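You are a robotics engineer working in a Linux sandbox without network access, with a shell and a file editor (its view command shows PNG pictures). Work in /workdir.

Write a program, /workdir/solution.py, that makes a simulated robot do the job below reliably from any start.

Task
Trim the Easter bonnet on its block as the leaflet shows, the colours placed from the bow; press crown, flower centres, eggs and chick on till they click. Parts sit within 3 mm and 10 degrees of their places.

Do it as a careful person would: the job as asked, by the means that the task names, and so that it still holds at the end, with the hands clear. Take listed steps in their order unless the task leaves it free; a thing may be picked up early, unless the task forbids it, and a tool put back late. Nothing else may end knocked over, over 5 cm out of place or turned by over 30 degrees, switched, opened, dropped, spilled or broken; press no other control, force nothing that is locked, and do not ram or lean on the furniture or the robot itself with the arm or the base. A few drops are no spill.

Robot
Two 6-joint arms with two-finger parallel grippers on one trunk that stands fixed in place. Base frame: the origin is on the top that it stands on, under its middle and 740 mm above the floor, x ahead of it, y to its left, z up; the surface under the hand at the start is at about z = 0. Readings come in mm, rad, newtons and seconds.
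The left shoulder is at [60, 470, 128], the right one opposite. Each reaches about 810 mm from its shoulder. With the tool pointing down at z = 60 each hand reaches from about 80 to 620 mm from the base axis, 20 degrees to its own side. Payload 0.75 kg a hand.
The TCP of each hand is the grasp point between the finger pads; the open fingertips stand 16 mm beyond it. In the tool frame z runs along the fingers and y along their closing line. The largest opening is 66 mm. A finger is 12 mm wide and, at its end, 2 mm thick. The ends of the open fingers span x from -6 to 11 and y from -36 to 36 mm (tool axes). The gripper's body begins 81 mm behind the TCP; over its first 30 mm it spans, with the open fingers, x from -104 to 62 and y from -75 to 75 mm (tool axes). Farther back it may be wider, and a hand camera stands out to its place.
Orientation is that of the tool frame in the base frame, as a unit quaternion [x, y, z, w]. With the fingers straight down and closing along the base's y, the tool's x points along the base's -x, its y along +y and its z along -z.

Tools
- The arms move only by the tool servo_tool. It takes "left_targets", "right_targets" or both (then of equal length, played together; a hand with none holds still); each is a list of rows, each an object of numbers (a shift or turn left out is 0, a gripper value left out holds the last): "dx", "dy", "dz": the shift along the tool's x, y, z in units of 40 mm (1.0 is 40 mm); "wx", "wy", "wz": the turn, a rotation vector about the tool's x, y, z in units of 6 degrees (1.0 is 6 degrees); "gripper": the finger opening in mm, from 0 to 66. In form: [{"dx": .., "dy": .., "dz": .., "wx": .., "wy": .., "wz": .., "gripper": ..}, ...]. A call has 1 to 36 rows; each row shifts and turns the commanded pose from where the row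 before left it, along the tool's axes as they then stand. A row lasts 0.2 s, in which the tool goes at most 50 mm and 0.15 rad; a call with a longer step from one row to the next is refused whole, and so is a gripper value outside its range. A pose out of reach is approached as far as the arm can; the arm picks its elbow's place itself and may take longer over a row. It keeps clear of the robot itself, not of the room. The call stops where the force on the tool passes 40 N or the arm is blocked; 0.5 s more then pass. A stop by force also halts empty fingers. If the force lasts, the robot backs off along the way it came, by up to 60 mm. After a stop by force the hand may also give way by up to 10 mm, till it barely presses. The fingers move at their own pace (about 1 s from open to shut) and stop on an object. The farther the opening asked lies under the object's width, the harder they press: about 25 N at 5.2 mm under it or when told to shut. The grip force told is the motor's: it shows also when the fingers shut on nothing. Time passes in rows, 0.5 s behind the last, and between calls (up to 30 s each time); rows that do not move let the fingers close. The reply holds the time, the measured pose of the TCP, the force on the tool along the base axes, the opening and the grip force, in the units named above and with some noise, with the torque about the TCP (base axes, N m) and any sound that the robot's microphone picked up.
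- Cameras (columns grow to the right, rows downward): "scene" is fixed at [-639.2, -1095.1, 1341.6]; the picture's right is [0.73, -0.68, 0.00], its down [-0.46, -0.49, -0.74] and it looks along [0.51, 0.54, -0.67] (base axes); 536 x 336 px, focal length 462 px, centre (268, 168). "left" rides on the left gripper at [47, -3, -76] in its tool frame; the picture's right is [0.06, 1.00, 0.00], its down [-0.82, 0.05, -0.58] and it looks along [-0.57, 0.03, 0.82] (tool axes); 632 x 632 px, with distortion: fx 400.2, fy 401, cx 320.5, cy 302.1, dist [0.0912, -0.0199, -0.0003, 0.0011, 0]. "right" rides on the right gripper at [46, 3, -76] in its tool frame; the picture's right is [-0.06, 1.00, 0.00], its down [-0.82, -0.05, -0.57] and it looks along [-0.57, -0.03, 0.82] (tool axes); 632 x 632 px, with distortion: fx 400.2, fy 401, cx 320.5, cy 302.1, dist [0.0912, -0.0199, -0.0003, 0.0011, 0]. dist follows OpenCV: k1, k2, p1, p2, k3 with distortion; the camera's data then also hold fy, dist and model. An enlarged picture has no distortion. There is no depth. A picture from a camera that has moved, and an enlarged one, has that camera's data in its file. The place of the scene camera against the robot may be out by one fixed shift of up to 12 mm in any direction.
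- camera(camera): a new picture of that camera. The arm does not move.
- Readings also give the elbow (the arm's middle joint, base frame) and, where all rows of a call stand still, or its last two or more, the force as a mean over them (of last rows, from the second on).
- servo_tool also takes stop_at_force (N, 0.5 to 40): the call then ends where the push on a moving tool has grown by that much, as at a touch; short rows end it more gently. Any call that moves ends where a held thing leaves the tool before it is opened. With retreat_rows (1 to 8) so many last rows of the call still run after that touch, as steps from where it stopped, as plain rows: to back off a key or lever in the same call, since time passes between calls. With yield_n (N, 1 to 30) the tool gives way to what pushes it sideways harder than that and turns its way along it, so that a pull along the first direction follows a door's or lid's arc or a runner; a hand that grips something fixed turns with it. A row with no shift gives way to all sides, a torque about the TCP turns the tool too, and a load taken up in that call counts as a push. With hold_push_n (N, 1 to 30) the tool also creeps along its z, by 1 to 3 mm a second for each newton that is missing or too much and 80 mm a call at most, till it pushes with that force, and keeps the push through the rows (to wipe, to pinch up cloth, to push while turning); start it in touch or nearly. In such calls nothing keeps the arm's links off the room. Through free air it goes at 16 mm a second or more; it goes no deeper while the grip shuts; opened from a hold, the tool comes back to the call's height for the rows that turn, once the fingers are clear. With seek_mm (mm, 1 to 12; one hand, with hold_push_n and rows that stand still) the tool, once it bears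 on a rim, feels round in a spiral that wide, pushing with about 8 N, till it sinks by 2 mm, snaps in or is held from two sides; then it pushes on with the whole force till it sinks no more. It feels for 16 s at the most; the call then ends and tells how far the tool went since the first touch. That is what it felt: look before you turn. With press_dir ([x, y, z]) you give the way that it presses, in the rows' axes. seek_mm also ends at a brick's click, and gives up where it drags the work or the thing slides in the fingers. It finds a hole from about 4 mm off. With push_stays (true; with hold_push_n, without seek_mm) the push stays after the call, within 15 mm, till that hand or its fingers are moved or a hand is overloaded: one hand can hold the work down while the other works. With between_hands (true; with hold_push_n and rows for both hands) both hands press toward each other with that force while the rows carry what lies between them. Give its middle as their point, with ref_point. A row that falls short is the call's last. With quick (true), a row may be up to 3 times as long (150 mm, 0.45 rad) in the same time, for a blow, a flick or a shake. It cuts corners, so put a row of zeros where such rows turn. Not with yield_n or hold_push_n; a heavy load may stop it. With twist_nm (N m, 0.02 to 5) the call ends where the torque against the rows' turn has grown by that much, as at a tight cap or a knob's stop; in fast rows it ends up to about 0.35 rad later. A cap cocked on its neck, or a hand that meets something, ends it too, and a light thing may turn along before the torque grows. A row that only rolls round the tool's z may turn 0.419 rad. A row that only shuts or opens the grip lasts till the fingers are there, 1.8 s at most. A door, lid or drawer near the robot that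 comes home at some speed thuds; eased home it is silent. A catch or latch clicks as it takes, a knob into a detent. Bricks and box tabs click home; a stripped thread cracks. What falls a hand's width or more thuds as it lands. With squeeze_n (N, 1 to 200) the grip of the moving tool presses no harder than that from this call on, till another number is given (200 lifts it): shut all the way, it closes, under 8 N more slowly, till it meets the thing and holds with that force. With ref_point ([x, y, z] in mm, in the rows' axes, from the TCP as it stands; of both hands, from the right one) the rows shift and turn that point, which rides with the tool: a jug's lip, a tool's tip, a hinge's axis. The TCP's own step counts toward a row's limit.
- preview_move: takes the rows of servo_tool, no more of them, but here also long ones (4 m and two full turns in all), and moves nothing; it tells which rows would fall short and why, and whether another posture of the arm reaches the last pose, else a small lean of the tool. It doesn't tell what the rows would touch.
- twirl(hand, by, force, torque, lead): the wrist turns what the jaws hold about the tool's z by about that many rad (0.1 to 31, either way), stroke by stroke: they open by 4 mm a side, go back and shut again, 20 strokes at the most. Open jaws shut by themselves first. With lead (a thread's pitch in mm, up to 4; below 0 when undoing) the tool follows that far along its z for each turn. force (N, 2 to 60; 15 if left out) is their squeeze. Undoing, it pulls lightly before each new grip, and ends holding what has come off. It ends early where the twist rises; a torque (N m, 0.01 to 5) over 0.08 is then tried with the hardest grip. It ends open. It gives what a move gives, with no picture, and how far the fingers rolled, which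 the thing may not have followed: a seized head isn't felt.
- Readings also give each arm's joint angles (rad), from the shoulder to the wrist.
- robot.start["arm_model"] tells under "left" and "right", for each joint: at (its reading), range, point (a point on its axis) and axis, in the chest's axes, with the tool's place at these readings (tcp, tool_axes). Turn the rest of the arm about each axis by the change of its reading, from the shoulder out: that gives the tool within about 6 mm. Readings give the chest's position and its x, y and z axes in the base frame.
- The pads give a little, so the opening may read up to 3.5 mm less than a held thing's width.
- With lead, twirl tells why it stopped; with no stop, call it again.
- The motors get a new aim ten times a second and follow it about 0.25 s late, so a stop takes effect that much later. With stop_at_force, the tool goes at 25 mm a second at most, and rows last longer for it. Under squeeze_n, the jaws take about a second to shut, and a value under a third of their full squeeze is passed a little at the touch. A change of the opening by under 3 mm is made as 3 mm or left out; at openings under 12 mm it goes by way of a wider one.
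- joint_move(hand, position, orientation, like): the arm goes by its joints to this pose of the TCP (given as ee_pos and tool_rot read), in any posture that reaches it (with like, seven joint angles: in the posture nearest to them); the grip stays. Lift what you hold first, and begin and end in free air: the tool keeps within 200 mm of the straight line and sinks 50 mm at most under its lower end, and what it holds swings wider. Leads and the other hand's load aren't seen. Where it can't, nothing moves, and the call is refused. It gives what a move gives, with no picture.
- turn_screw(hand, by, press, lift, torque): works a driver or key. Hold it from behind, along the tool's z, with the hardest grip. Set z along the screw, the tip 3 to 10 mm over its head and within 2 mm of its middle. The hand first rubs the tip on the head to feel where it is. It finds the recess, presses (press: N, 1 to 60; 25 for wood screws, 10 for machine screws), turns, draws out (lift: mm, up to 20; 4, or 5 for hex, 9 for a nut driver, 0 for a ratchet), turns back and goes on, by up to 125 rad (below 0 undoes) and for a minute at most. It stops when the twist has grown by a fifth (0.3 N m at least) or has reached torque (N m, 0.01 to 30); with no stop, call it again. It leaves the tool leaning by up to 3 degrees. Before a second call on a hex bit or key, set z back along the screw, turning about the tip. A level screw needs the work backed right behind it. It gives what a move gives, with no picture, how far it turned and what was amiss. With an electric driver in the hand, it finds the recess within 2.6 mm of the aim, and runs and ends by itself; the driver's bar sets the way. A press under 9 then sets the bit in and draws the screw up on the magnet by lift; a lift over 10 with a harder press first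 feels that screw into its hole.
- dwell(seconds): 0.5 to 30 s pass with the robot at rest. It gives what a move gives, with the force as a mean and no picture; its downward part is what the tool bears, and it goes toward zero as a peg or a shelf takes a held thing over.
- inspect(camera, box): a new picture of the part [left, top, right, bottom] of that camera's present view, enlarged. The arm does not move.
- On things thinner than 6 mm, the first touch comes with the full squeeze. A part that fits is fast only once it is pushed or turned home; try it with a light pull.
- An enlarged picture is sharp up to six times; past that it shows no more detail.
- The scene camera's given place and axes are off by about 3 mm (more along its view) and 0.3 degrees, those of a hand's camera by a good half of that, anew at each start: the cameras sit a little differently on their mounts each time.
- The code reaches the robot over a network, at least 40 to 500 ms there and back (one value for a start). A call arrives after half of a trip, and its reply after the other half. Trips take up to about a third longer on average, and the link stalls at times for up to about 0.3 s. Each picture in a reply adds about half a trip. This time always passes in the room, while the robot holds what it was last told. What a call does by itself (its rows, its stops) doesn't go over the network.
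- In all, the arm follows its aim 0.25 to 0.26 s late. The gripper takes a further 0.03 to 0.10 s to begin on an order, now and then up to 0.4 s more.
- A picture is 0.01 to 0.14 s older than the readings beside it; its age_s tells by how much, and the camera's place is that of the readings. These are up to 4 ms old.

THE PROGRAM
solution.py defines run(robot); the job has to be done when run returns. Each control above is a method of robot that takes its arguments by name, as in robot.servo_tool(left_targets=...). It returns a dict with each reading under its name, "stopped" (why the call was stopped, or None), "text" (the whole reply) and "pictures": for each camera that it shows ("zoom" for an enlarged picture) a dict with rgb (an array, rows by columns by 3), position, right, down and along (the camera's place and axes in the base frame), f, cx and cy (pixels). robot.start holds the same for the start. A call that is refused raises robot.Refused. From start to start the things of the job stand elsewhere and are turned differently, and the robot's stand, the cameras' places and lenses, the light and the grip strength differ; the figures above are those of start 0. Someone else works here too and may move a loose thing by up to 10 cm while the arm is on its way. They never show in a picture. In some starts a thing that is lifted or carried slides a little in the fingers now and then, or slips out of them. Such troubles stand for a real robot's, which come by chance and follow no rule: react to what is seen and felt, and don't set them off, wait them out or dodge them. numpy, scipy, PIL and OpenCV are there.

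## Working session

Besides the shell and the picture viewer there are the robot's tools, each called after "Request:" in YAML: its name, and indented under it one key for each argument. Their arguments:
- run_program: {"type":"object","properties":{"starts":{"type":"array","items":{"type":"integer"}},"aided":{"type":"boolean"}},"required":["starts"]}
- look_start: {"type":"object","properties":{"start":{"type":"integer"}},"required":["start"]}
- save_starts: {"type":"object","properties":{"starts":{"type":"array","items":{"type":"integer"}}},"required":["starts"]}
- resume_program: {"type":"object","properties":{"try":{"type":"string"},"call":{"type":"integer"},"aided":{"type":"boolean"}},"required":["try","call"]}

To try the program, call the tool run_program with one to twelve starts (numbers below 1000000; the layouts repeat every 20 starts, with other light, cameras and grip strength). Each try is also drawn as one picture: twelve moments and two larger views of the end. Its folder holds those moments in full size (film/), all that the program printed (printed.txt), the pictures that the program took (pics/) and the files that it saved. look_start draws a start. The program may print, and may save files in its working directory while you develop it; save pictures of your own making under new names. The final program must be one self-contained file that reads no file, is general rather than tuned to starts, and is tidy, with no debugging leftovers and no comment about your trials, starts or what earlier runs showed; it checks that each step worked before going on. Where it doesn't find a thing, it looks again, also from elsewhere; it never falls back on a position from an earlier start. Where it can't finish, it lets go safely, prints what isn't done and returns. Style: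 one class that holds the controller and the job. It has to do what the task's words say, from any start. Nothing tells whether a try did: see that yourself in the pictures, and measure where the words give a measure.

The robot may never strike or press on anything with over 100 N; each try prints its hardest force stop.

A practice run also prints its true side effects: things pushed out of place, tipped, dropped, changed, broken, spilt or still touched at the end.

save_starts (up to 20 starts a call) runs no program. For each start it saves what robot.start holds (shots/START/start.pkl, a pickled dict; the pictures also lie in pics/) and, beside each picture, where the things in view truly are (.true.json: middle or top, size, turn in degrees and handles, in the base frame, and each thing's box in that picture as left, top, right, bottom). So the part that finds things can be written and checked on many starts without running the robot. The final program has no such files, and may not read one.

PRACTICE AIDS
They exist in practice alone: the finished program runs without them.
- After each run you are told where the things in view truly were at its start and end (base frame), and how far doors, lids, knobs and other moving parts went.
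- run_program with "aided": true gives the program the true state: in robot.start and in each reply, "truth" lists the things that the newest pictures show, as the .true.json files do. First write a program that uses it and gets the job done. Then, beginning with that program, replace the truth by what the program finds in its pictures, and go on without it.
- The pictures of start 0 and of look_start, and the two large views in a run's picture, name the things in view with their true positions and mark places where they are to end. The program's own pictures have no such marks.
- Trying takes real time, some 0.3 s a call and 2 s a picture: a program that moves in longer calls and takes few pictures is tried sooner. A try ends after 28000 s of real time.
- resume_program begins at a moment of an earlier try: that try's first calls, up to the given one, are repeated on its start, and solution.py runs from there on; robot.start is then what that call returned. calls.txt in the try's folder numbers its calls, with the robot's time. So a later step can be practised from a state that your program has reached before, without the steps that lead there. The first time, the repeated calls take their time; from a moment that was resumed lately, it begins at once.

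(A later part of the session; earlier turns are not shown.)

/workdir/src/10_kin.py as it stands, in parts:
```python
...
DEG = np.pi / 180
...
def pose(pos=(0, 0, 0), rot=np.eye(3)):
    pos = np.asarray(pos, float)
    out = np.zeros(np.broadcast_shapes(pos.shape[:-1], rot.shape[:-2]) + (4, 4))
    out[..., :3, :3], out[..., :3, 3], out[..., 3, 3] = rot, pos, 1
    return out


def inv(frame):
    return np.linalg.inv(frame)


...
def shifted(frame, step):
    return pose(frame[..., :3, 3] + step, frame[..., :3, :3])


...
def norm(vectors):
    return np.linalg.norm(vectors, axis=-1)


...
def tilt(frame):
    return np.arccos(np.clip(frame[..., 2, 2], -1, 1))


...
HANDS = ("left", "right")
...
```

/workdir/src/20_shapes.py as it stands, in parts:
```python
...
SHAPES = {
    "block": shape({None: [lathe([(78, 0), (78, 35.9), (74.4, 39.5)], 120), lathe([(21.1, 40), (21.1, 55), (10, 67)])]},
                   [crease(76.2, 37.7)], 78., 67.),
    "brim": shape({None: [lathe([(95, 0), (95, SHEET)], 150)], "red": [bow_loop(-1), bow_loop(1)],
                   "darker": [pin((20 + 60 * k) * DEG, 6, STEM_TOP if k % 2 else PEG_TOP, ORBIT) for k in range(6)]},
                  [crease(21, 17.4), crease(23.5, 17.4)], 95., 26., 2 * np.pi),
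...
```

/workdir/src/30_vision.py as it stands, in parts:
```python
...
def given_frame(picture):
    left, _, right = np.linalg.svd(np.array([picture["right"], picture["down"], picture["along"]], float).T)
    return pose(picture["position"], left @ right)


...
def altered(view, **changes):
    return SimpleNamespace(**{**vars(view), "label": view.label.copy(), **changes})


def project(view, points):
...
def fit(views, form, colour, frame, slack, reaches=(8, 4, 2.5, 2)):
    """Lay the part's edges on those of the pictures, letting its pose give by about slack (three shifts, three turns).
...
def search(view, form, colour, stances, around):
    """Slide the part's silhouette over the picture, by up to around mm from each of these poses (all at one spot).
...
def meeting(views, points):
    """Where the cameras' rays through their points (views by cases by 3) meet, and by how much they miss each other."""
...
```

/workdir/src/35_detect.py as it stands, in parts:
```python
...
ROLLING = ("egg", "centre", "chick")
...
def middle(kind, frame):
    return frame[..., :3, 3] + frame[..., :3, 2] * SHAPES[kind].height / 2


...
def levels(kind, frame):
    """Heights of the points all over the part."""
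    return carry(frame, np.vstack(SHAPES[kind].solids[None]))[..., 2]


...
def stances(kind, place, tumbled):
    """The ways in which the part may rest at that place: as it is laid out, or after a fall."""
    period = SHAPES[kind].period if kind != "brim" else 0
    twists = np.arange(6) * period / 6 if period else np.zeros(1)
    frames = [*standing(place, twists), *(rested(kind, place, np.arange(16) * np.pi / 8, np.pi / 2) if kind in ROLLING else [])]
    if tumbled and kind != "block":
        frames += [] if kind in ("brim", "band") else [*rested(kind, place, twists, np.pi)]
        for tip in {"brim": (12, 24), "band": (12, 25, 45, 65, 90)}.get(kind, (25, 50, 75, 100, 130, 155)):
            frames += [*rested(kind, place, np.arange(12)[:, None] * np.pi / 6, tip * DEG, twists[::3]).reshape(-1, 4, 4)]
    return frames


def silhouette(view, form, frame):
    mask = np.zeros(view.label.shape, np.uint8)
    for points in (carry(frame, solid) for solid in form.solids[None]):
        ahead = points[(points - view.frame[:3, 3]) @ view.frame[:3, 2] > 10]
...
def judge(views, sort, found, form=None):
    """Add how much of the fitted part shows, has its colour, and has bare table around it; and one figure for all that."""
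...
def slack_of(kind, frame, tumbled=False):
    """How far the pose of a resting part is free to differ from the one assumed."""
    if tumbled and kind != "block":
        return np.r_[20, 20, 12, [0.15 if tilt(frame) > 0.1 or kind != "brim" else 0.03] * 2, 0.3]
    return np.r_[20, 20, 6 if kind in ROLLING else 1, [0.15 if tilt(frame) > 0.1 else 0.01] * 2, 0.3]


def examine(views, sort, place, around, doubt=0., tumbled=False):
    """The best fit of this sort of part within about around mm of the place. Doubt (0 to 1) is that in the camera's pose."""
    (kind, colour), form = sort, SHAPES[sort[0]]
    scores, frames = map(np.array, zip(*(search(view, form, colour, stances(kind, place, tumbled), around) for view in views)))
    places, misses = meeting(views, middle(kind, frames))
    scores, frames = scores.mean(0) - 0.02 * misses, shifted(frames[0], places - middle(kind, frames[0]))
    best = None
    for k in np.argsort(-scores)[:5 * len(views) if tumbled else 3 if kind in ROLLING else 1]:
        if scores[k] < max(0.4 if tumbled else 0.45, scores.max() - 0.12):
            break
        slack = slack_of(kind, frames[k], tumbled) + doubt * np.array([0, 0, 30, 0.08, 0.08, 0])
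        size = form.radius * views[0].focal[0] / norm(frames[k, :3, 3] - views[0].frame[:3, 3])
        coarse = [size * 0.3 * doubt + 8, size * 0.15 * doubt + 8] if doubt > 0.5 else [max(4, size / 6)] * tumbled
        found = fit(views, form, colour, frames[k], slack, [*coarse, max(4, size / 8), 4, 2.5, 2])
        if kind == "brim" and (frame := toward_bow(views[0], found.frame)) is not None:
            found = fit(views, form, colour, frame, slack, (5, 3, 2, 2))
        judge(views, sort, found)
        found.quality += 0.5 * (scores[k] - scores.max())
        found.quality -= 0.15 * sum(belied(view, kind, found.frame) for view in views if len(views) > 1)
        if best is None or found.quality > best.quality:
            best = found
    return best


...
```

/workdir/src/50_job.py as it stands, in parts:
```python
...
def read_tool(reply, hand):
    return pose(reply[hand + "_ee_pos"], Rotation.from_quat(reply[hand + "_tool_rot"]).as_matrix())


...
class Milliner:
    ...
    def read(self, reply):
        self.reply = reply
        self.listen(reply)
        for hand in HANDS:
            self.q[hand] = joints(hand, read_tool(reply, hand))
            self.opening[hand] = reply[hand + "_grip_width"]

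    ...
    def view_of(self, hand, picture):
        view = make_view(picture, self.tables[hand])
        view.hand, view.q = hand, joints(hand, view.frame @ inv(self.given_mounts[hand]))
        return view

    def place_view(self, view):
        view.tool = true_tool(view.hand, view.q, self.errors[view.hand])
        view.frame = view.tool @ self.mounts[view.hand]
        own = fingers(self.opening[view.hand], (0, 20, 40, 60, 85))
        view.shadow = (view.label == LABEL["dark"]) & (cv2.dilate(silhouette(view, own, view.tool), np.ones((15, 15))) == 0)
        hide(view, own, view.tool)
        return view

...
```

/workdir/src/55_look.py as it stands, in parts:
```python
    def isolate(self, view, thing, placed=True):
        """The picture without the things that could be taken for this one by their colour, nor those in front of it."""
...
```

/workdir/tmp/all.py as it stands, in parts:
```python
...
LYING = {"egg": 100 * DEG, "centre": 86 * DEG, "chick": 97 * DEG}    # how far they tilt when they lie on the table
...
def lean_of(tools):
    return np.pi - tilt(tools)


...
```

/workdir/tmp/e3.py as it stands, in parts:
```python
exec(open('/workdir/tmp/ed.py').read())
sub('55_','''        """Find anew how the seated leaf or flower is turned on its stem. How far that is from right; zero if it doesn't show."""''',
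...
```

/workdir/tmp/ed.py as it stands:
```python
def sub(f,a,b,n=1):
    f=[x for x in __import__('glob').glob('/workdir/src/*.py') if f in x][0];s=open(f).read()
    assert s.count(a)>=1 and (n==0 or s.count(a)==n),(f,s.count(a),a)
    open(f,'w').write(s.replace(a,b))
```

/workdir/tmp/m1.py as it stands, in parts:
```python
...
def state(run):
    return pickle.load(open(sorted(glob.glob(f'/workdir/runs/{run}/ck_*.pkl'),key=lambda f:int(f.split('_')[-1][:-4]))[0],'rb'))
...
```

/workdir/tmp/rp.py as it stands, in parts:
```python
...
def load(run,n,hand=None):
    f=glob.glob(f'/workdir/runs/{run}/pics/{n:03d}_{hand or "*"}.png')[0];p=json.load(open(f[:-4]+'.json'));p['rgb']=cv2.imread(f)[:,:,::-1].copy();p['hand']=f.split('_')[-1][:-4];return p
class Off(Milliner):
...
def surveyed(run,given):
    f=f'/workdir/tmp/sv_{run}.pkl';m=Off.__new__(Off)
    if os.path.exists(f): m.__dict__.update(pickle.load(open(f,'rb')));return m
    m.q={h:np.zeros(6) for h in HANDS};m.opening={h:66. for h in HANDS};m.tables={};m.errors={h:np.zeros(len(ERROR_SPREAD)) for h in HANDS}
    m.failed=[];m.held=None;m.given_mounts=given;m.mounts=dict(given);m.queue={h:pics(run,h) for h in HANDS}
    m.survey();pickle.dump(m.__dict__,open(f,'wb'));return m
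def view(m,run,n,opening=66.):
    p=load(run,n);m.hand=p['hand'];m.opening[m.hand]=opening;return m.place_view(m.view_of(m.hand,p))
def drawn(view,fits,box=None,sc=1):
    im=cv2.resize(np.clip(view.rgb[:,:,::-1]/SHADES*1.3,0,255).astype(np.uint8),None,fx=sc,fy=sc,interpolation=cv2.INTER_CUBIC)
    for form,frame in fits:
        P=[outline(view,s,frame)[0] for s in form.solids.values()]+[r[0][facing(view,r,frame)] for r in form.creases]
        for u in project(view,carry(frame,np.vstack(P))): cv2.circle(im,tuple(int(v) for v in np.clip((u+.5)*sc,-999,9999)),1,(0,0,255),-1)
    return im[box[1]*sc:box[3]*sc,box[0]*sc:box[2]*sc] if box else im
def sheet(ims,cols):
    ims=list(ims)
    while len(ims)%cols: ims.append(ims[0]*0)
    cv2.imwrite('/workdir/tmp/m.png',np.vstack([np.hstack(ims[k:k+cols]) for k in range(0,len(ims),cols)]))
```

```bash
cd /workdir && cat >> tmp/rp.py <<'E'
def given_of(start):
    s=pickle.load(open(f'/workdir/shots/{start}/start.pkl','rb'));return {h:inv(read_tool(s,h))@given_frame(s['pictures'][h]) for h in HANDS}
E
cat > tmp/r1.py <<'E'
exec(open('/workdir/tmp/rp.py').read())
run='074_start206';m=surveyed(run,given_of(206))
C=[t for t in m.things if t.kind=='centre']
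for t in C: print(t.frame[:3,3],tilt(t.frame)/DEG,t.frame[:3,2])
t=min(C,key=lambda t:abs(tilt(t.frame)));ims=[];form=SHAPES['centre']
for pair in ((555,558),(560,563),(578,581)):
    V=[view(m,run,n) for n in pair]
    f=examine(V,t.sort,np.r_[t.frame[:2,3],max(levels('centre',t.frame).min(),0)],28,tumbled=True)
    if f: print(pair,f.quality,f.frame[:3,3],tilt(f.frame)/DEG,f.frame[:3,2])
    ims+=[drawn(v,[(form,f.frame)] if f else [],(240,150,390,300),2) for v in V]
t.frame=f.frame
for n in (584,591,595):
    v=view(m,run,n,24.);g=fit([v],form,'gold',t.frame,[4,4,1.2,.02,.02,.05],(12,6,4,2.5,2));t.frame=g.frame
    print(n,g.share,(inv(v.tool)@g.frame)[:3,2:].T,tilt(g.frame)/DEG,lean_of(v.tool)/DEG);ims.append(drawn(v,[(form,g.frame)],(240,150,390,300),2))
hold=inv(v.tool)@t.frame;hold[1,3]-=middle('centre',hold)[1]
for slack in ([2,.7,1,.02,.08,.05],[2,2,1,.1,.08,.05]):
  h=hold
  for n in (598,600,603):
    v=view(m,run,n,15.);l=altered(v,frame=m.mounts['left']);g=fit([l],form,'gold',h,slack,(12,6,4,2.5,2));h=g.frame
    print(n,g.share,h[:3,2:].T);ims.append(drawn(l,[(form,h)],(240,150,390,300),2))
sheet(ims,5)
E
python tmp/r1.py
```

```text
[468.61  -1.49  16.64] 87.23101758083247 [0.98 0.19 0.05]
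[ 539.7  -199.67    9.7 ] 99.33042701513165 [ 0.3  -0.94 -0.16]
[496.84  81.25   8.93] 0.17680769017679682 [ 0. -0.  1.]
(555, 558) 0.44002799715200636 [501.42  77.81  11.3 ] 20.418799823066657 [-0.28  0.21  0.94]
(560, 563) 0.6719915872077314 [500.49  82.39  13.15] 15.823887588151225 [-0.26 -0.07  0.96]
(578, 581) 0.48197455253071314 [499.55  76.56  10.61] 17.919219854202627 [-0.17  0.25  0.95]
584 0.52 [[  0.16  -0.06  -0.99]
 [ -9.51 -11.11  81.95]] 18.284365176893846 19.026765472088783
591 0.5217391304347826 [[ 0.16 -0.04 -0.99]
 [-3.53 -2.78 47.9 ]] 18.10432894912367 19.725091542647153
595 0.4935064935064935 [[ 0.18 -0.03 -0.98]
 [-0.26  1.   33.25]] 17.21981195928245 19.967666535683737
598 0.5434782608695652 [[ 0.22 -0.01 -0.97]
 [-1.25  0.65 33.66]]
600 0.5652173913043478 [[ 0.26  0.02 -0.97]
 [-1.9   0.32 33.69]]
603 0.5531914893617021 [[ 0.24  0.02 -0.97]
 [-1.77  0.21 33.61]]
598 0.5652173913043478 [[ 0.23  0.1  -0.97]
 [-0.76 -1.19 32.75]]
600 0.8125 [[ 0.21  0.25 -0.94]
 [-0.4  -4.13 32.34]]
603 0.8297872340425532 [[ 0.21  0.26 -0.94]
 [-0.21 -4.31 31.84]]
```

View /workdir/tmp/m.png

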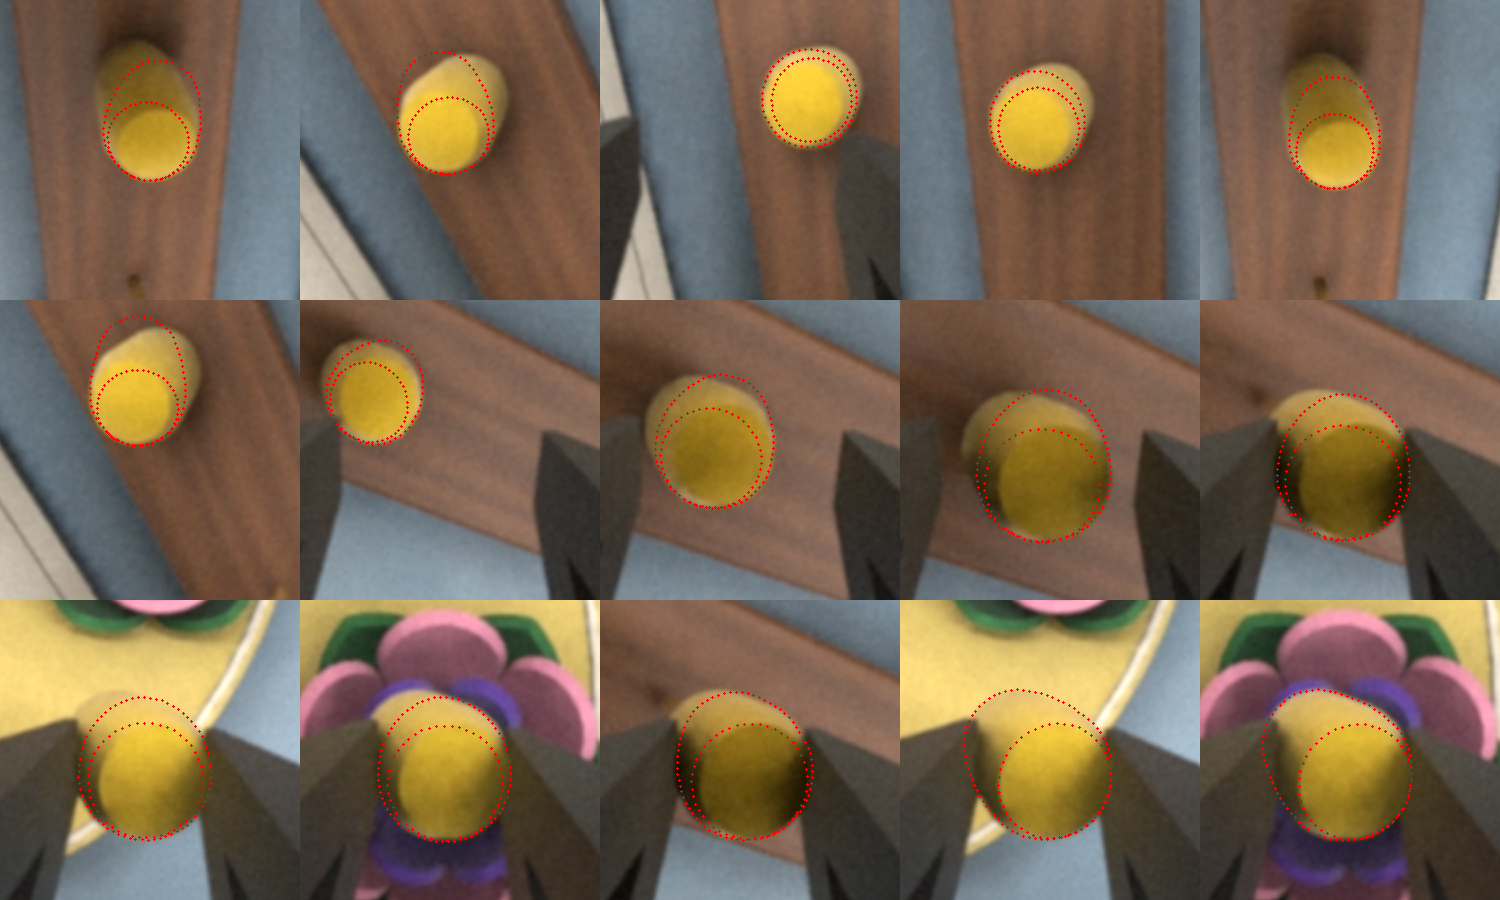

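```bash
cd /workdir && cat >> tmp/rp.py <<'E'
PAL=np.array([(133,122,106),(255,255,255),(255,160,60),(160,0,90),(220,130,190),(180,130,255),(0,0,255),(0,120,255),(30,60,110),(90,150,210),(140,220,230),(0,220,255),(0,110,0),(0,230,90),(0,0,0)],np.uint8)
def labelled(v,box,sc=2): return cv2.resize(PAL[v.label][box[1]:box[3],box[0]:box[2]],None,fx=sc,fy=sc,interpolation=cv2.INTER_NEAREST)
E
cat > tmp/r2.py <<'E'
exec(open('/workdir/tmp/rp.py').read())
run='074_start206';m=surveyed(run,given_of(206))
C=[t for t in m.things if t.kind=='centre']
t=min(C,key=lambda t:abs(tilt(t.frame)));ims=[];form=SHAPES['centre'];B=(240,150,390,300)
for pair in ((555,558),(560,563),(578,581)):
    V=[view(m,run,n) for n in pair]
    place=np.r_[t.frame[:2,3],9]
    scores, frames = map(np.array, zip(*(search(v, form, 'gold', stances('centre', place, True), 28) for v in V)))
    places, misses = meeting(V, middle('centre', frames))
    scores, frames = scores.mean(0) - 0.02 * misses, shifted(frames[0], places - middle('centre', frames[0]))
    o=np.argsort(-scores);print(scores[0],list(o).index(0),scores[o[:10]],tilt(frames[o[:10]])/DEG)
    f=judge(V,t.sort,fit(V,form,'gold',frames[0],slack_of('centre',frames[0],True),[6,4,4,2.5,2]))
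    print(pair,f.quality,f.share,f.filled,f.frame[:3,3],tilt(f.frame)/DEG)
    f=judge(V,t.sort,fit(V,form,'gold',t.frame,slack_of('centre',frames[0],False),[12,6,4,2.5,2]))
    print(pair,f.quality,f.share,f.filled,f.frame[:3,3],tilt(f.frame)/DEG)
    ims+=[drawn(v,[(form,f.frame)],B,2) for v in V]+[labelled(v,B) for v in V]
sheet(ims,4)
E
python tmp/r2.py
```

```text
0.7144179110856405 2 [0.73 0.72 0.71 0.71 0.71 0.71 0.71 0.7  0.7  0.69] [155.  25.   0.  25. 155. 155. 180.  25.  25. 155.]
(555, 558) 0.8250218127138729 0.8709677419354839 0.9472472664492615 [496.29  81.47   9.58] 0.6466079627614006
(555, 558) 0.7990936462880752 0.8467741935483871 0.9436915441878221 [496.26  81.62   9.56] 0.1147714510071525
0.7097708298976214 5 [0.78 0.75 0.75 0.74 0.72 0.71 0.7  0.7  0.66 0.65] [155. 155.  25. 180.  25.   0. 155.  25.  25. 155.]
(560, 563) 0.8367095327726077 0.8899082568807339 0.9402199904351984 [496.24  81.22  10.74] 0.6156571709910034
(560, 563) 0.8442997599552794 0.8990825688073395 0.9390681003584229 [496.19  81.28  10.77] 0.35340019558389385
0.6998729167111879 5 [0.72 0.72 0.71 0.71 0.71 0.7  0.7  0.69 0.69 0.69] [155.  25. 155.  25. 155.   0.  25.  25. 155. 180.]
(578, 581) 0.7812952234150408 0.8264462809917356 0.9453672203321993 [496.46  81.35   9.21] 0.4707409137074165
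(578, 581) 0.8042981811576854 0.8512396694214877 0.9448551448551449 [496.44  81.48   9.2 ] 0.1347406444796341
```

View /workdir/tmp/m.png

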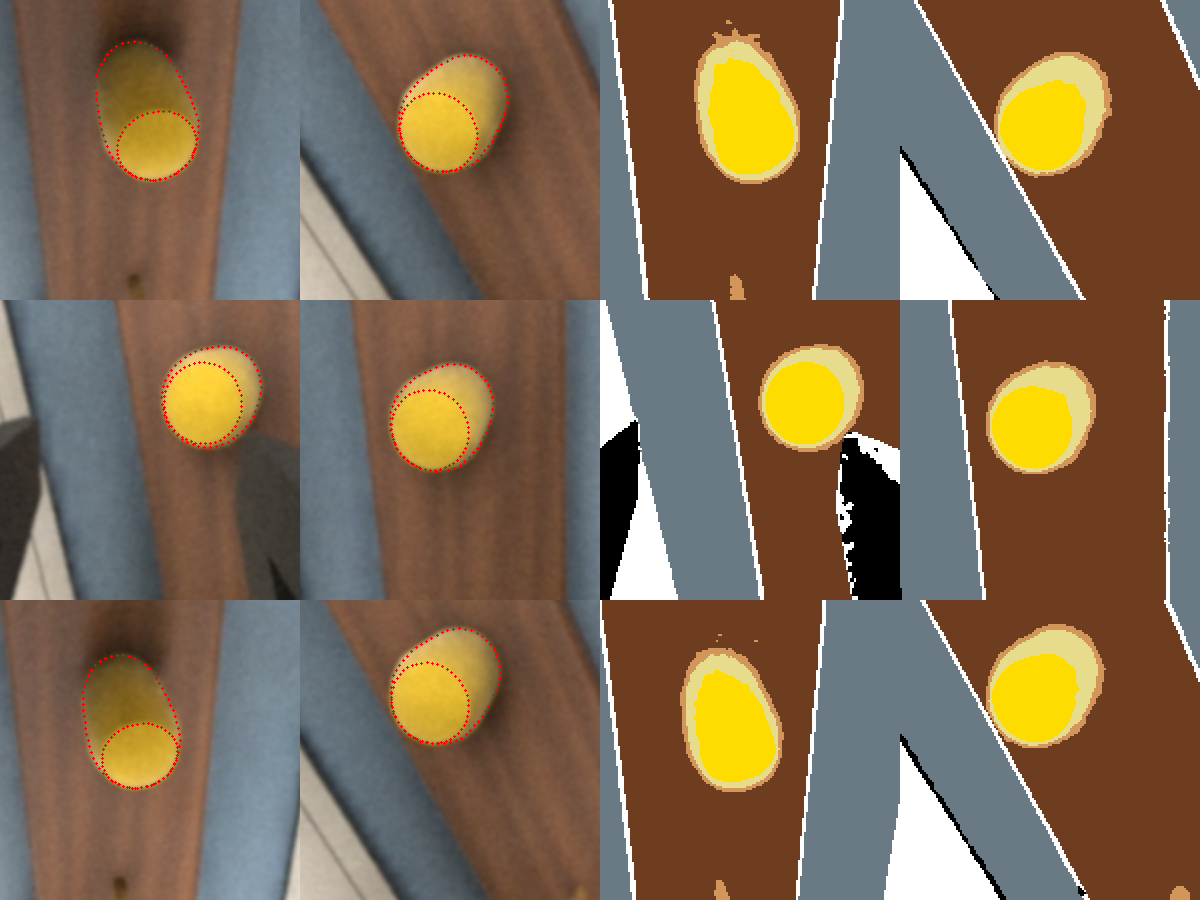

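```bash
cd /workdir && grep -h "inspect" runs/069_*/printed.txt runs/072_*/printed.txt | sed 's/^ *//' | awk '{print $5,$6}' | sort | uniq -c; grep "inspect" runs/069_*/printed.txt runs/072_*/printed.txt | grep -E "centre|egg" | sed 's/runs.//; s/.printed.txt: */ /' | python -c "
import sys,re
for l in sys.stdin:
    m=re.search(r'\] (\d+) (-?[\d.]+)',l.split('inspect')[1])
    q=float(l.split(')')[1].split()[2])
    if m and (4<int(m[1])<75 or q<0.6): print(l.strip()[:150])
"
```

```text
      1 ('brim', 'straw')
    116 ('centre', 'gold')
     91 ('chick', 'gold')
      1 ('crown', 'straw')
     79 ('egg', 'blue')
     39 ('egg', 'lime')
     35 ('egg', 'orange')
     15 ('large', 'lilac')
      3 ('large', 'pink')
      1 ('large', 'purple')
     24 ('leaf', 'green')
     11 ('small', 'pink')
     11 ('small', 'purple')
     23 ('small', 'white')
      8 none 
069_start1 [846 1859s l] inspect ('centre', 'gold') 0.76 0.93 0.37 [182.94 -88.68  12.05] 177 -0.27
069_start22 [781 1693s l] inspect ('egg', 'blue') 0.66 0.89 0.59 [ 448.45 -159.26   11.51] 97 -0.68
069_start25 [765 1794s l] inspect ('egg', 'blue') 0.62 0.86 0.53 [ 202.58 -106.47   11.36] 99 -0.86
069_start25 [797 1904s r] inspect ('egg', 'blue') 0.53 0.84 0.42 [220.14 -23.26  14.59] 2 -2.62
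069_start25 [811 1945s l] inspect ('egg', 'blue') 0.52 0.82 0.4 [220.39 -23.68   8.41] 172 -8.33
069_start25 [823 1984s l] inspect ('egg', 'blue') 0.43 0.81 0.31 [219.58 -22.88  13.41] 14 -4.64
069_start25 [829 2002s l] inspect ('egg', 'blue') 0.39 0.8 0.31 [220.53 -22.83  15.65] 3 -1.62
069_start25 [836 2031s l] inspect ('egg', 'blue') 0.48 0.82 0.39 [220.18 -23.98   8.63] 177 -8.26
069_start25 [865 2103s l] inspect ('egg', 'blue') 0.62 0.86 0.51 [232.38 -34.74   8.54] 99 -3.66
069_start25 [903 2221s l] inspect ('egg', 'blue') 0.36 0.77 0.27 [231.27 -14.4   15.48] 3 -1.81
069_start25 [910 2242s l] inspect ('egg', 'blue') 0.46 0.8 0.34 [230.28 -16.81   8.54] 159 -7.28
069_start25 [917 2268s l] inspect ('egg', 'blue') 0.53 0.83 0.44 [231.08 -15.04  15.22] 4 -2.22
069_start29 [866 1841s l] inspect ('egg', 'blue') 0.59 0.86 0.49 [426.88 180.22  15.2 ] 15 -2.91
069_start31 [894 2115s l] inspect ('egg', 'blue') 0.49 0.84 0.36 [214.86  16.77  13.33] 15 -4.77
069_start34 [853 1860s l] inspect ('egg', 'blue') 0.66 0.87 0.57 [215.76   0.12  15.05] 5 -2.41
069_start36 [811 1984s l] inspect ('egg', 'blue') 0.51 0.83 0.42 [470.36 348.37  10.92] 163 -5.3
069_start38 [932 2128s l] inspect ('egg', 'blue') 0.83 0.88 0.72 [255.3  217.29  69.45] 30 51.47
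069_start43 [969 2121s l] inspect ('egg', 'blue') 0.55 0.84 0.46 [139.59 152.92   9.9 ] 178 -6.99
069_start43 [1030 2281s l] inspect ('egg', 'blue') 0.63 0.89 0.56 [424.55 298.93   9.67] 98 -2.55
072_start20 [59 211s r] inspect ('egg', 'blue') 0.5 0.87 0.44 [ 228.59 -115.72   16.44] 89 3.67
072_start26 [584 1205s l] inspect ('centre', 'gold') 0.66 0.93 0.58 [497.79  82.84  22.1 ] 1 10.03
072_start26 [866 1877s l] inspect ('egg', 'blue') 0.54 0.84 0.44 [189.27  16.18  14.77] 14 -3.29
072_start28 [177 378s l] inspect ('egg', 'blue') 0.69 0.86 0.59 [262.85 -35.37  15.23] 122 2.32
072_start28 [1180 2669s l] inspect ('egg', 'blue') 0.54 0.8 0.42 [472.23 494.57  11.73] 177 -5.16
072_start28 [1193 2711s l] inspect ('egg', 'blue') 0.49 0.8 0.39 [471.84 494.39  12.29] 177 -4.6
072_start28 [1205 2747s l] inspect ('egg', 'blue') 0.49 0.82 0.4 [471.63 494.02  12.11] 177 -4.78
072_start28 [1218 2787s l] inspect ('egg', 'blue') 0.51 0.8 0.41 [471.57 494.11  17.37] 1 0.24
072_start28 [1234 2839s l] inspect ('egg', 'blue') 0.4 0.8 0.32 [444.89 439.42  15.81] 15 -2.27
072_start28 [1241 2858s l] inspect ('egg', 'blue') 0.48 0.81 0.39 [445.45 440.09  17.17] 5 -0.3
072_start30 [753 1615s l] inspect ('centre', 'gold') 0.52 0.92 0.45 [504.86 202.91  22.26] 15 9.12
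072_start32 [893 1977s l] inspect ('egg', 'blue') 0.6 0.84 0.51 [198.73 -77.94  15.62] 4 -1.81
072_start33 [548 1194s l] inspect ('centre', 'gold') 0.6 0.96 0.57 [ 403.32 -125.77    7.84] 94 -0.58
072_start35 [654 1711s r] inspect ('centre', 'gold') 0.61 0.96 0.59 [ 417.34 -115.73    5.48] 89 -2.55
072_start35 [939 2513s r] inspect ('egg', 'blue') 0.65 0.89 0.58 [ 278.45 -350.05    9.78] 98 -2.44
072_start41 [858 1859s l] inspect ('egg', 'blue') 0.54 0.87 0.45 [150.47  -3.99  14.43] 10 -3.44
072_start44 [970 2532s r] inspect ('egg', 'blue') 0.45 0.82 0.37 [ 391.21 -164.     14.47] 13 -3.57
072_start44 [1082 2818s r] inspect ('egg', 'blue') 0.45 0.81 0.37 [ 379.67 -223.66   14.65] 17 -3.51
072_start44 [1122 2911s r] inspect ('egg', 'blue') 0.66 0.85 0.57 [243.54  27.98  53.28] 98 41.06
```

```bash
cd /workdir && cat > tmp/bench.py <<'E'
exec(open('/workdir/tmp/rp.py').read())
def cases(pattern,runs):
    out=[]
    for f in sorted(sum((glob.glob(f'/workdir/runs/{r}/printed.txt') for r in runs),[])):
        d=os.path.dirname(f);vs=sorted(int(x.split('_')[-1][:-4]) for x in glob.glob(d+'/v_*.pkl'))
        for l in open(f):
            g=re.match(r'\s*\[(\d+) \d+s .\] inspect (\(.*?\)) (\S+) (\S+) (\S+) \[(.*?)\] (\d+)',l)
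            if g and re.search(pattern,g[2]):
                n=int(g[1]);out.append(SimpleNamespace(dir=d,run=d.split('/')[-1],ns=[v for v in vs if v<=n][-2:],sort=eval(g[2]),q=float(g[5]),mid=np.array(g[6].split(),float),tilt=int(g[7])))
    return out
_st={}
def opened(c,isolate=True):
    if c.run not in _st: _st[c.run]=state(c.run)
    m=Off.__new__(Off);m.__dict__.update(_st[c.run]);m.opening=dict(m.opening);V=[]
    for n in c.ns:
        d=pickle.load(open(f'{c.dir}/v_{n}.pkl','rb'));p=d['pic'];p['rgb']=cv2.imdecode(d['png'],1);m.opening=d['opening'];m.things=d['things'];m.held=d['held'];m.hand=d['hand']
        t=min((t for t in m.things if t.sort==c.sort and not t.step),key=lambda t:norm(middle(t.kind,t.frame)-c.mid))
        v=m.place_view(m.view_of(d['hand'],p));V.append(m.isolate(v,t) if isolate else v)
    c.truth=d['truth']
    return m,t,V
def exam(t,V):
    place=middle(t.kind,t.frame)
    return examine(V,t.sort,np.r_[place[:2],max(levels(t.kind,t.frame).min(),0)],28,tumbled=True)
def boxat(v,p,r=60):
    u=np.clip(project(v,p[None])[0].astype(int),r,632-r);return (u[0]-r,u[1]-r,u[0]+r,u[1]+r)
E
cat > tmp/b1.py <<'E'
exec(open('/workdir/tmp/bench.py').read())
C=[c for c in cases('blue',['069_*','072_*']) if c.q<0.5][::3];ims=[]
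for c in C:
    m,t,V=opened(c);f=exam(t,V);print(c.run,c.ns,c.q,c.tilt,round(f.quality,2),round(tilt(f.frame)/DEG),'prior',round(tilt(t.frame)/DEG),flush=True)
    for v in V:
        B=boxat(v,c.mid,50);ims+=[drawn(v,[(SHAPES[t.kind],f.frame)],B,2),labelled(v,B)]
sheet(ims,8)
E
time python tmp/b1.py; grep -n '"egg"' -A2 src/20_shapes.py
```

```text
069_start25 [795, 797] 0.42 2 0.42 2 prior 101
069_start25 [827, 829] 0.31 3 0.31 3 prior 27
069_start25 [907, 910] 0.34 159 0.34 159 prior 134
069_start31 [892, 894] 0.36 15 0.36 15 prior 0
072_start20 [56, 59] 0.44 89 0.44 89 prior 102
072_start28 [1190, 1193] 0.39 177 0.39 177 prior 176
072_start28 [1231, 1234] 0.32 15 0.32 15 prior 1
072_start44 [967, 970] 0.37 13 0.37 13 prior 0
80:    "egg": shape({None: [lathe([(6.5, 0), (10, 3.4), (12.1, 8.1), (12.7, 13.6), (12.1, 18.7), (10.4, 23.8), (8.2, 28.2),
81-                                (5.5, 31.6), (0.2, 33.9)])]},
82-                 [crease(12.5, 13.5, (1, 0)), crease(12.5, 16, (1, 0)), crease(6.5, 0, (0, -1))], 12.7, 34.,
real	0m7.857s
user	0m7.175s
sys	0m0.241s
```

View /workdir/tmp/m.png

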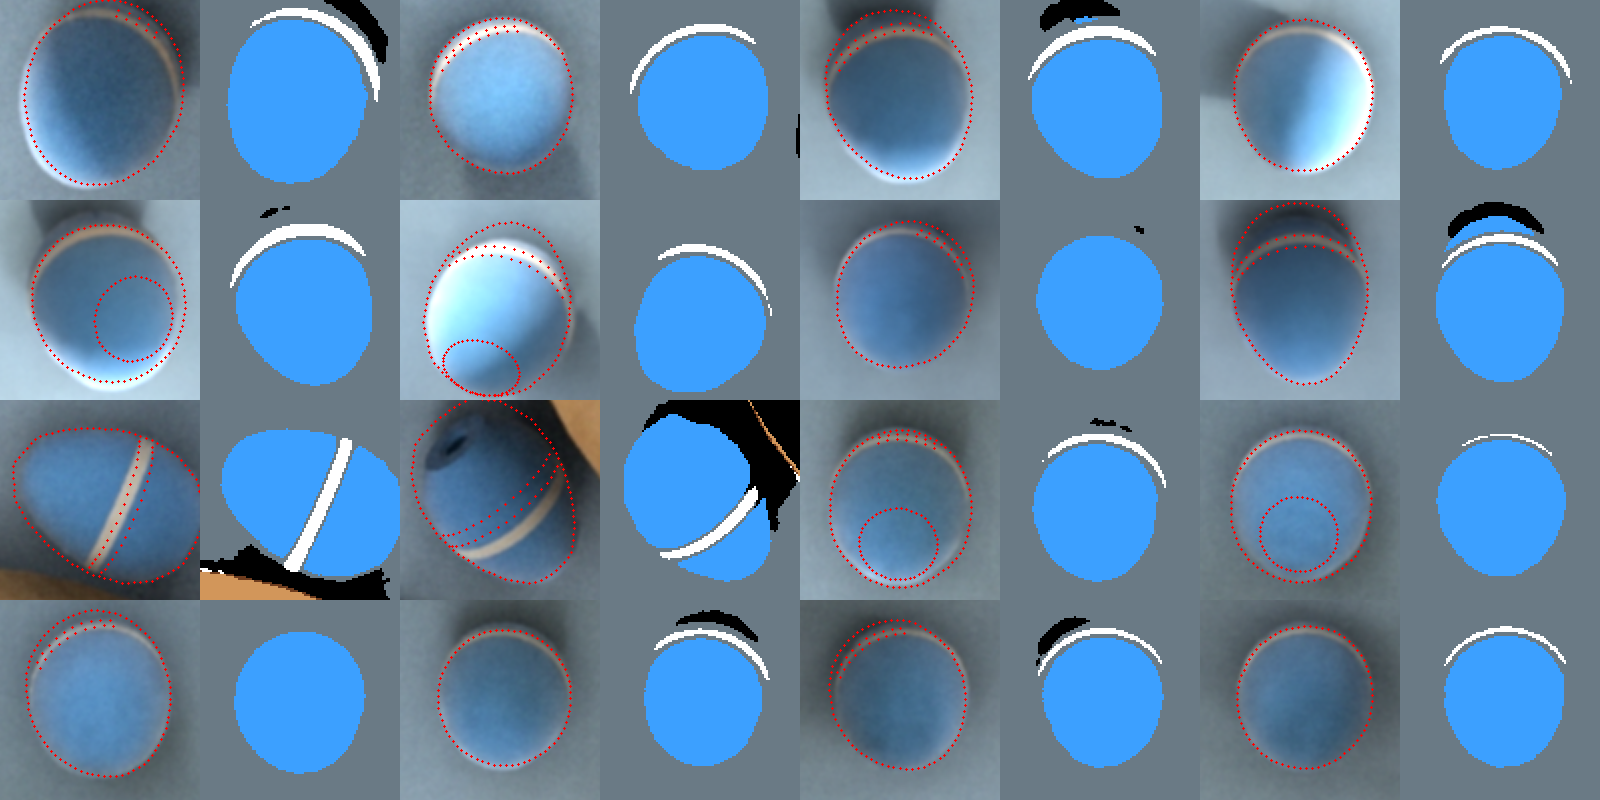

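```bash
cd /workdir && cp -r src old/src_j && python - <<'E'
exec(open('tmp/ed.py').read())
sub('35_','''    if tumbled and kind != "block":
        return np.r_[20, 20, 12, [0.15 if tilt(frame) > 0.1 or kind != "brim" else 0.03] * 2, 0.3]
    return np.r_[20, 20, 6 if kind in ROLLING else 1, [0.15 if tilt(frame) > 0.1 else 0.01] * 2, 0.3]
''','''    if tumbled and kind != "block":
        return np.r_[20, 20, 12, [0.15 if tilt(frame) > 0.1 or kind not in ("brim", *ROLLING) else 0.02] * 2, 0.3]
    return np.r_[20, 20, 6 if kind in ROLLING else 1, [0.15 if tilt(frame) > 0.1 else 0.01] * 2, 0.3]


def propped(kind, frame):
    """Whether a part that can roll would need something to lean on to stay in that pose."""
    on_end = tilt(frame) < 0.1 or kind == "centre" and tilt(frame) > np.pi - 0.1
    return kind in ROLLING and not on_end and abs(tilt(frame) - LYING[kind]) > 0.3
''')
sub('35_','''    for k in np.argsort(-scores)[:5 * len(views) if tumbled else 3 if kind in ROLLING else 1]:
        if scores[k] < max(0.4 if tumbled else 0.45, scores.max() - 0.12):
            break
''','''    for k in np.argsort(-scores)[:5 * len(views) if tumbled else 3 if kind in ROLLING else 1]:
        if scores[k] < max(0.4 if tumbled else 0.45, scores.max() - 0.12):
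            break
''')
sub('35_','''[max(4, size / 6)] * tumbled''','''[4 + size / 6] * tumbled''')
sub('35_','''        if best is None or found.quality > best.quality:
            best = found
    return best
''','''        fits.append(found)
    return max(fits, key=lambda found: found.quality - 0.15 * propped(kind, found.frame), default=None)
''')
sub('35_','''    best = None
    for k in np.argsort(-scores)''','''    scores[0] += 0.06 * (tumbled and kind in ROLLING)
    fits = []
    for k in np.argsort(-scores)''')
E
cat > tmp/b2.py <<'E'
exec(open('/workdir/tmp/bench.py').read())
part_=int(sys.argv[1]);C=cases(sys.argv[2],['069_*','072_*'])[part_::2]
for c in C:
    try: m,t,V=opened(c)
    except Exception as e: print(c.run,c.ns,'ERR',e);continue
    f=exam(t,V)
    if not f: print(c.run,c.ns,c.sort,c.q,c.tilt,'NONE');continue
    tl=round(tilt(f.frame)/DEG)
    if abs(tl-c.tilt)>3 or abs(f.quality-c.q)>.06 or f.quality<.5: print(c.run,c.ns,c.sort[1],c.sort[0],'old',c.q,c.tilt,'new',round(f.quality,2),tl,'low',levels(t.kind,f.frame).min().round(1),'prior',round(tilt(t.frame)/DEG),flush=True)
print(len(C),'cases')
E
export OMP_NUM_THREADS=1; time (python tmp/b2.py 0 'egg|centre|chick' > tmp/o0.txt & python tmp/b2.py 1 'egg|centre|chick' > tmp/o1.txt; wait); sort tmp/o0.txt tmp/o1.txt
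```

```text
069_start1 [1221, 1223] gold chick old 0.77 96 new 0.78 108 low -0.1 prior 97
069_start1 [1249, 1251] gold chick old 0.7 8 new 0.62 2 low -0.4 prior 1
069_start1 [1323, 1325] gold chick old 0.76 12 new 0.66 1 low 83.2 prior 2
069_start1 [843, 846] gold centre old 0.37 177 new 0.88 0 low -1.5 prior 1
069_start22 [1192, 1194] gold chick old 0.65 11 new 0.6 2 low 81.1 prior 2
069_start25 [1240, 1243] gold chick old 0.61 13 new 0.59 1 low 82.3 prior 7
069_start25 [1316, 1319] gold chick old 0.62 8 new 0.62 2 low 81.9 prior 1
069_start25 [795, 797] blue egg old 0.42 2 new 0.47 1 low -2.5 prior 101
069_start25 [809, 811] blue egg old 0.4 172 new 0.36 1 low -3.1 prior 1
069_start25 [821, 823] blue egg old 0.31 14 new 0.37 2 low -2.2 prior 172
069_start25 [827, 829] blue egg old 0.31 3 new 0.24 1 low -1.2 prior 27
069_start25 [834, 836] blue egg old 0.39 177 new 0.36 0 low -2.9 prior 31
069_start25 [862, 865] blue egg old 0.51 99 new 0.48 99 low -3.7 prior 178
069_start25 [901, 903] blue egg old 0.27 3 new 0.25 1 low -1.5 prior 0
069_start25 [907, 910] blue egg old 0.34 159 new 0.34 0 low -2.6 prior 134
069_start25 [915, 917] blue egg old 0.44 4 new 0.41 1 low -1.7 prior 159
069_start29 [1276, 1278] gold chick old 0.7 8 new 0.58 1 low -0.6 prior 1
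069_start29 [1389, 1392] gold chick old 0.64 13 new 0.59 0 low 79.5 prior 1
069_start29 [1427, 1430] gold chick old 0.65 8 new 0.58 2 low 81.3 prior 1
069_start29 [545, 548] gold centre old 0.6 83 new 0.67 87 low -2.7 prior 87
069_start29 [863, 866] blue egg old 0.49 15 new 0.38 1 low -1.1 prior 107
069_start31 [1235, 1238] gold chick old 0.68 12 new 0.62 3 low -1.0 prior 1
069_start31 [1269, 1271] gold chick old 0.67 10 new 0.68 1 low 81.8 prior 4
069_start31 [892, 894] blue egg old 0.36 15 new 0.36 1 low -2.0 prior 0
069_start34 [1180, 1182] gold chick old 0.67 8 new 0.68 2 low 80.4 prior 3
069_start34 [510, 513] gold centre old 0.7 0 new 0.77 0 low 8.5 prior 0
069_start34 [851, 853] blue egg old 0.57 5 new 0.52 1 low -2.0 prior 2
069_start36 [1120, 1123] gold chick old 0.62 12 new 0.58 0 low -0.7 prior 1
069_start36 [1182, 1184] gold chick old 0.67 7 new 0.62 2 low 84.0 prior 1
069_start36 [809, 811] blue egg old 0.42 163 new 0.38 1 low -1.0 prior 0
069_start37 [1129, 1132] gold chick old 0.65 11 new 0.57 2 low -0.5 prior 1
069_start37 [876, 879] orange egg old 0.68 94 new 0.67 98 low -1.0 prior 94
069_start38 [1235, 1238] gold chick old 0.63 11 new 0.58 1 low 0.2 prior 1
069_start38 [1270, 1273] gold chick old 0.64 13 new 0.6 1 low 82.2 prior 1
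069_start38 [1308, 1311] gold chick old 0.67 12 new 0.59 1 low 82.0 prior 4
069_start39 [1377, 1380] gold chick old 0.66 8 new 0.6 1 low -0.9 prior 1
069_start39 [1416, 1419] gold chick old 0.71 5 new 0.64 1 low 81.7 prior 1
069_start4 [1295, 1297] gold chick old 0.72 7 new 0.64 2 low -1.0 prior 2
069_start4 [1334, 1336] gold chick old 0.66 7 new 0.63 2 low 80.9 prior 1
069_start43 [1027, 1030] blue egg old 0.56 98 new 0.65 99 low -2.3 prior 101
069_start43 [1405, 1408] gold chick old 0.63 9 new 0.58 1 low 82.2 prior 1
069_start43 [967, 969] blue egg old 0.46 178 new 0.46 1 low -1.9 prior 1
072_start20 [56, 59] blue egg old 0.44 89 new 0.43 87 low 3.6 prior 102
072_start26 [1200, 1203] gold chick old 0.59 7 new 0.5 1 low -1.4 prior 1
072_start26 [1241, 1244] gold chick old 0.65 13 new 0.61 2 low 82.2 prior 6
072_start26 [1279, 1282] gold chick old 0.59 13 new 0.57 2 low 80.5 prior 1
072_start26 [863, 866] blue egg old 0.44 14 new 0.45 14 low -3.4 prior 0
072_start27 [1093, 1096] gold chick old 0.65 6 new 0.64 2 low -0.7 prior 1
072_start27 [1129, 1132] gold chick old 0.71 13 new 0.64 2 low 81.9 prior 1
072_start27 [1163, 1166] gold chick old 0.68 11 new 0.58 0 low 82.2 prior 2
072_start28 [1178, 1180] blue egg old 0.42 177 new 0.32 1 low 0.1 prior 0
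072_start28 [1190, 1193] blue egg old 0.39 177 new 0.4 2 low 0.4 prior 176
072_start28 [1203, 1205] blue egg old 0.4 177 new 0.35 5 low -0.8 prior 177
072_start28 [1215, 1218] blue egg old 0.41 1 new 0.39 1 low 0.3 prior 177
072_start28 [1231, 1234] blue egg old 0.32 15 new 0.46 16 low -3.0 prior 1
072_start28 [1238, 1241] blue egg old 0.39 5 new 0.37 1 low 0.1 prior 13
072_start28 [1475, 1478] gold chick old 0.62 9 new 0.61 1 low -0.9 prior 1
072_start28 [1511, 1514] gold chick old 0.65 8 new 0.61 1 low 80.5 prior 0
072_start28 [1544, 1547] gold chick old 0.65 8 new 0.64 1 low 81.2 prior 1
072_start30 [1272, 1275] gold chick old 0.71 8 new 0.63 1 low -0.3 prior 1
072_start30 [750, 753] gold centre old 0.45 15 new 0.92 0 low 9.7 prior 1
072_start32 [1094, 1096] lime egg old 0.64 177 new 0.73 0 low -2.6 prior 1
072_start32 [1326, 1328] gold chick old 0.62 11 new 0.58 1 low 80.1 prior 2
072_start32 [890, 893] blue egg old 0.51 4 new 0.41 1 low -2.3 prior 2
072_start33 [1168, 1171] lime egg old 0.64 1 new 0.72 1 low -1.8 prior 0
072_start33 [1327, 1329] gold chick old 0.57 6 new 0.53 1 low 0.2 prior 2
072_start33 [1367, 1369] gold chick old 0.64 7 new 0.62 2 low 82.2 prior 4
072_start35 [1315, 1317] gold chick old 0.65 6 new 0.57 1 low -0.8 prior 1
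072_start41 [1117, 1120] gold chick old 0.66 6 new 0.58 1 low -1.1 prior 1
072_start41 [1193, 1195] gold chick old 0.65 9 new 0.59 1 low 81.0 prior 1
072_start41 [856, 858] blue egg old 0.45 10 new 0.38 2 low -2.2 prior 0
072_start44 [1079, 1082] blue egg old 0.37 17 new 0.4 12 low -3.3 prior 0
072_start44 [1440, 1442] gold chick old 0.73 107 new 0.73 94 low -1.8 prior 98
072_start44 [1499, 1501] gold chick old 0.72 7 new 0.63 2 low -0.8 prior 2
072_start44 [967, 970] blue egg old 0.37 13 new 0.39 166 low -8.0 prior 0
072_start51 [1391, 1394] gold chick old 0.62 13 new 0.57 1 low -2.9 prior 1
072_start51 [1431, 1433] gold chick old 0.68 7 new 0.59 1 low 81.8 prior 1
072_start51 [897, 899] gold centre old 0.91 84 new 0.88 88 low -1.8 prior 87
072_start51 [971, 974] gold centre old 0.76 87 new 0.79 91 low -1.6 prior 90
180 cases
180 cases
real	2m51.134s
user	5m15.857s
sys	0m1.172s
```

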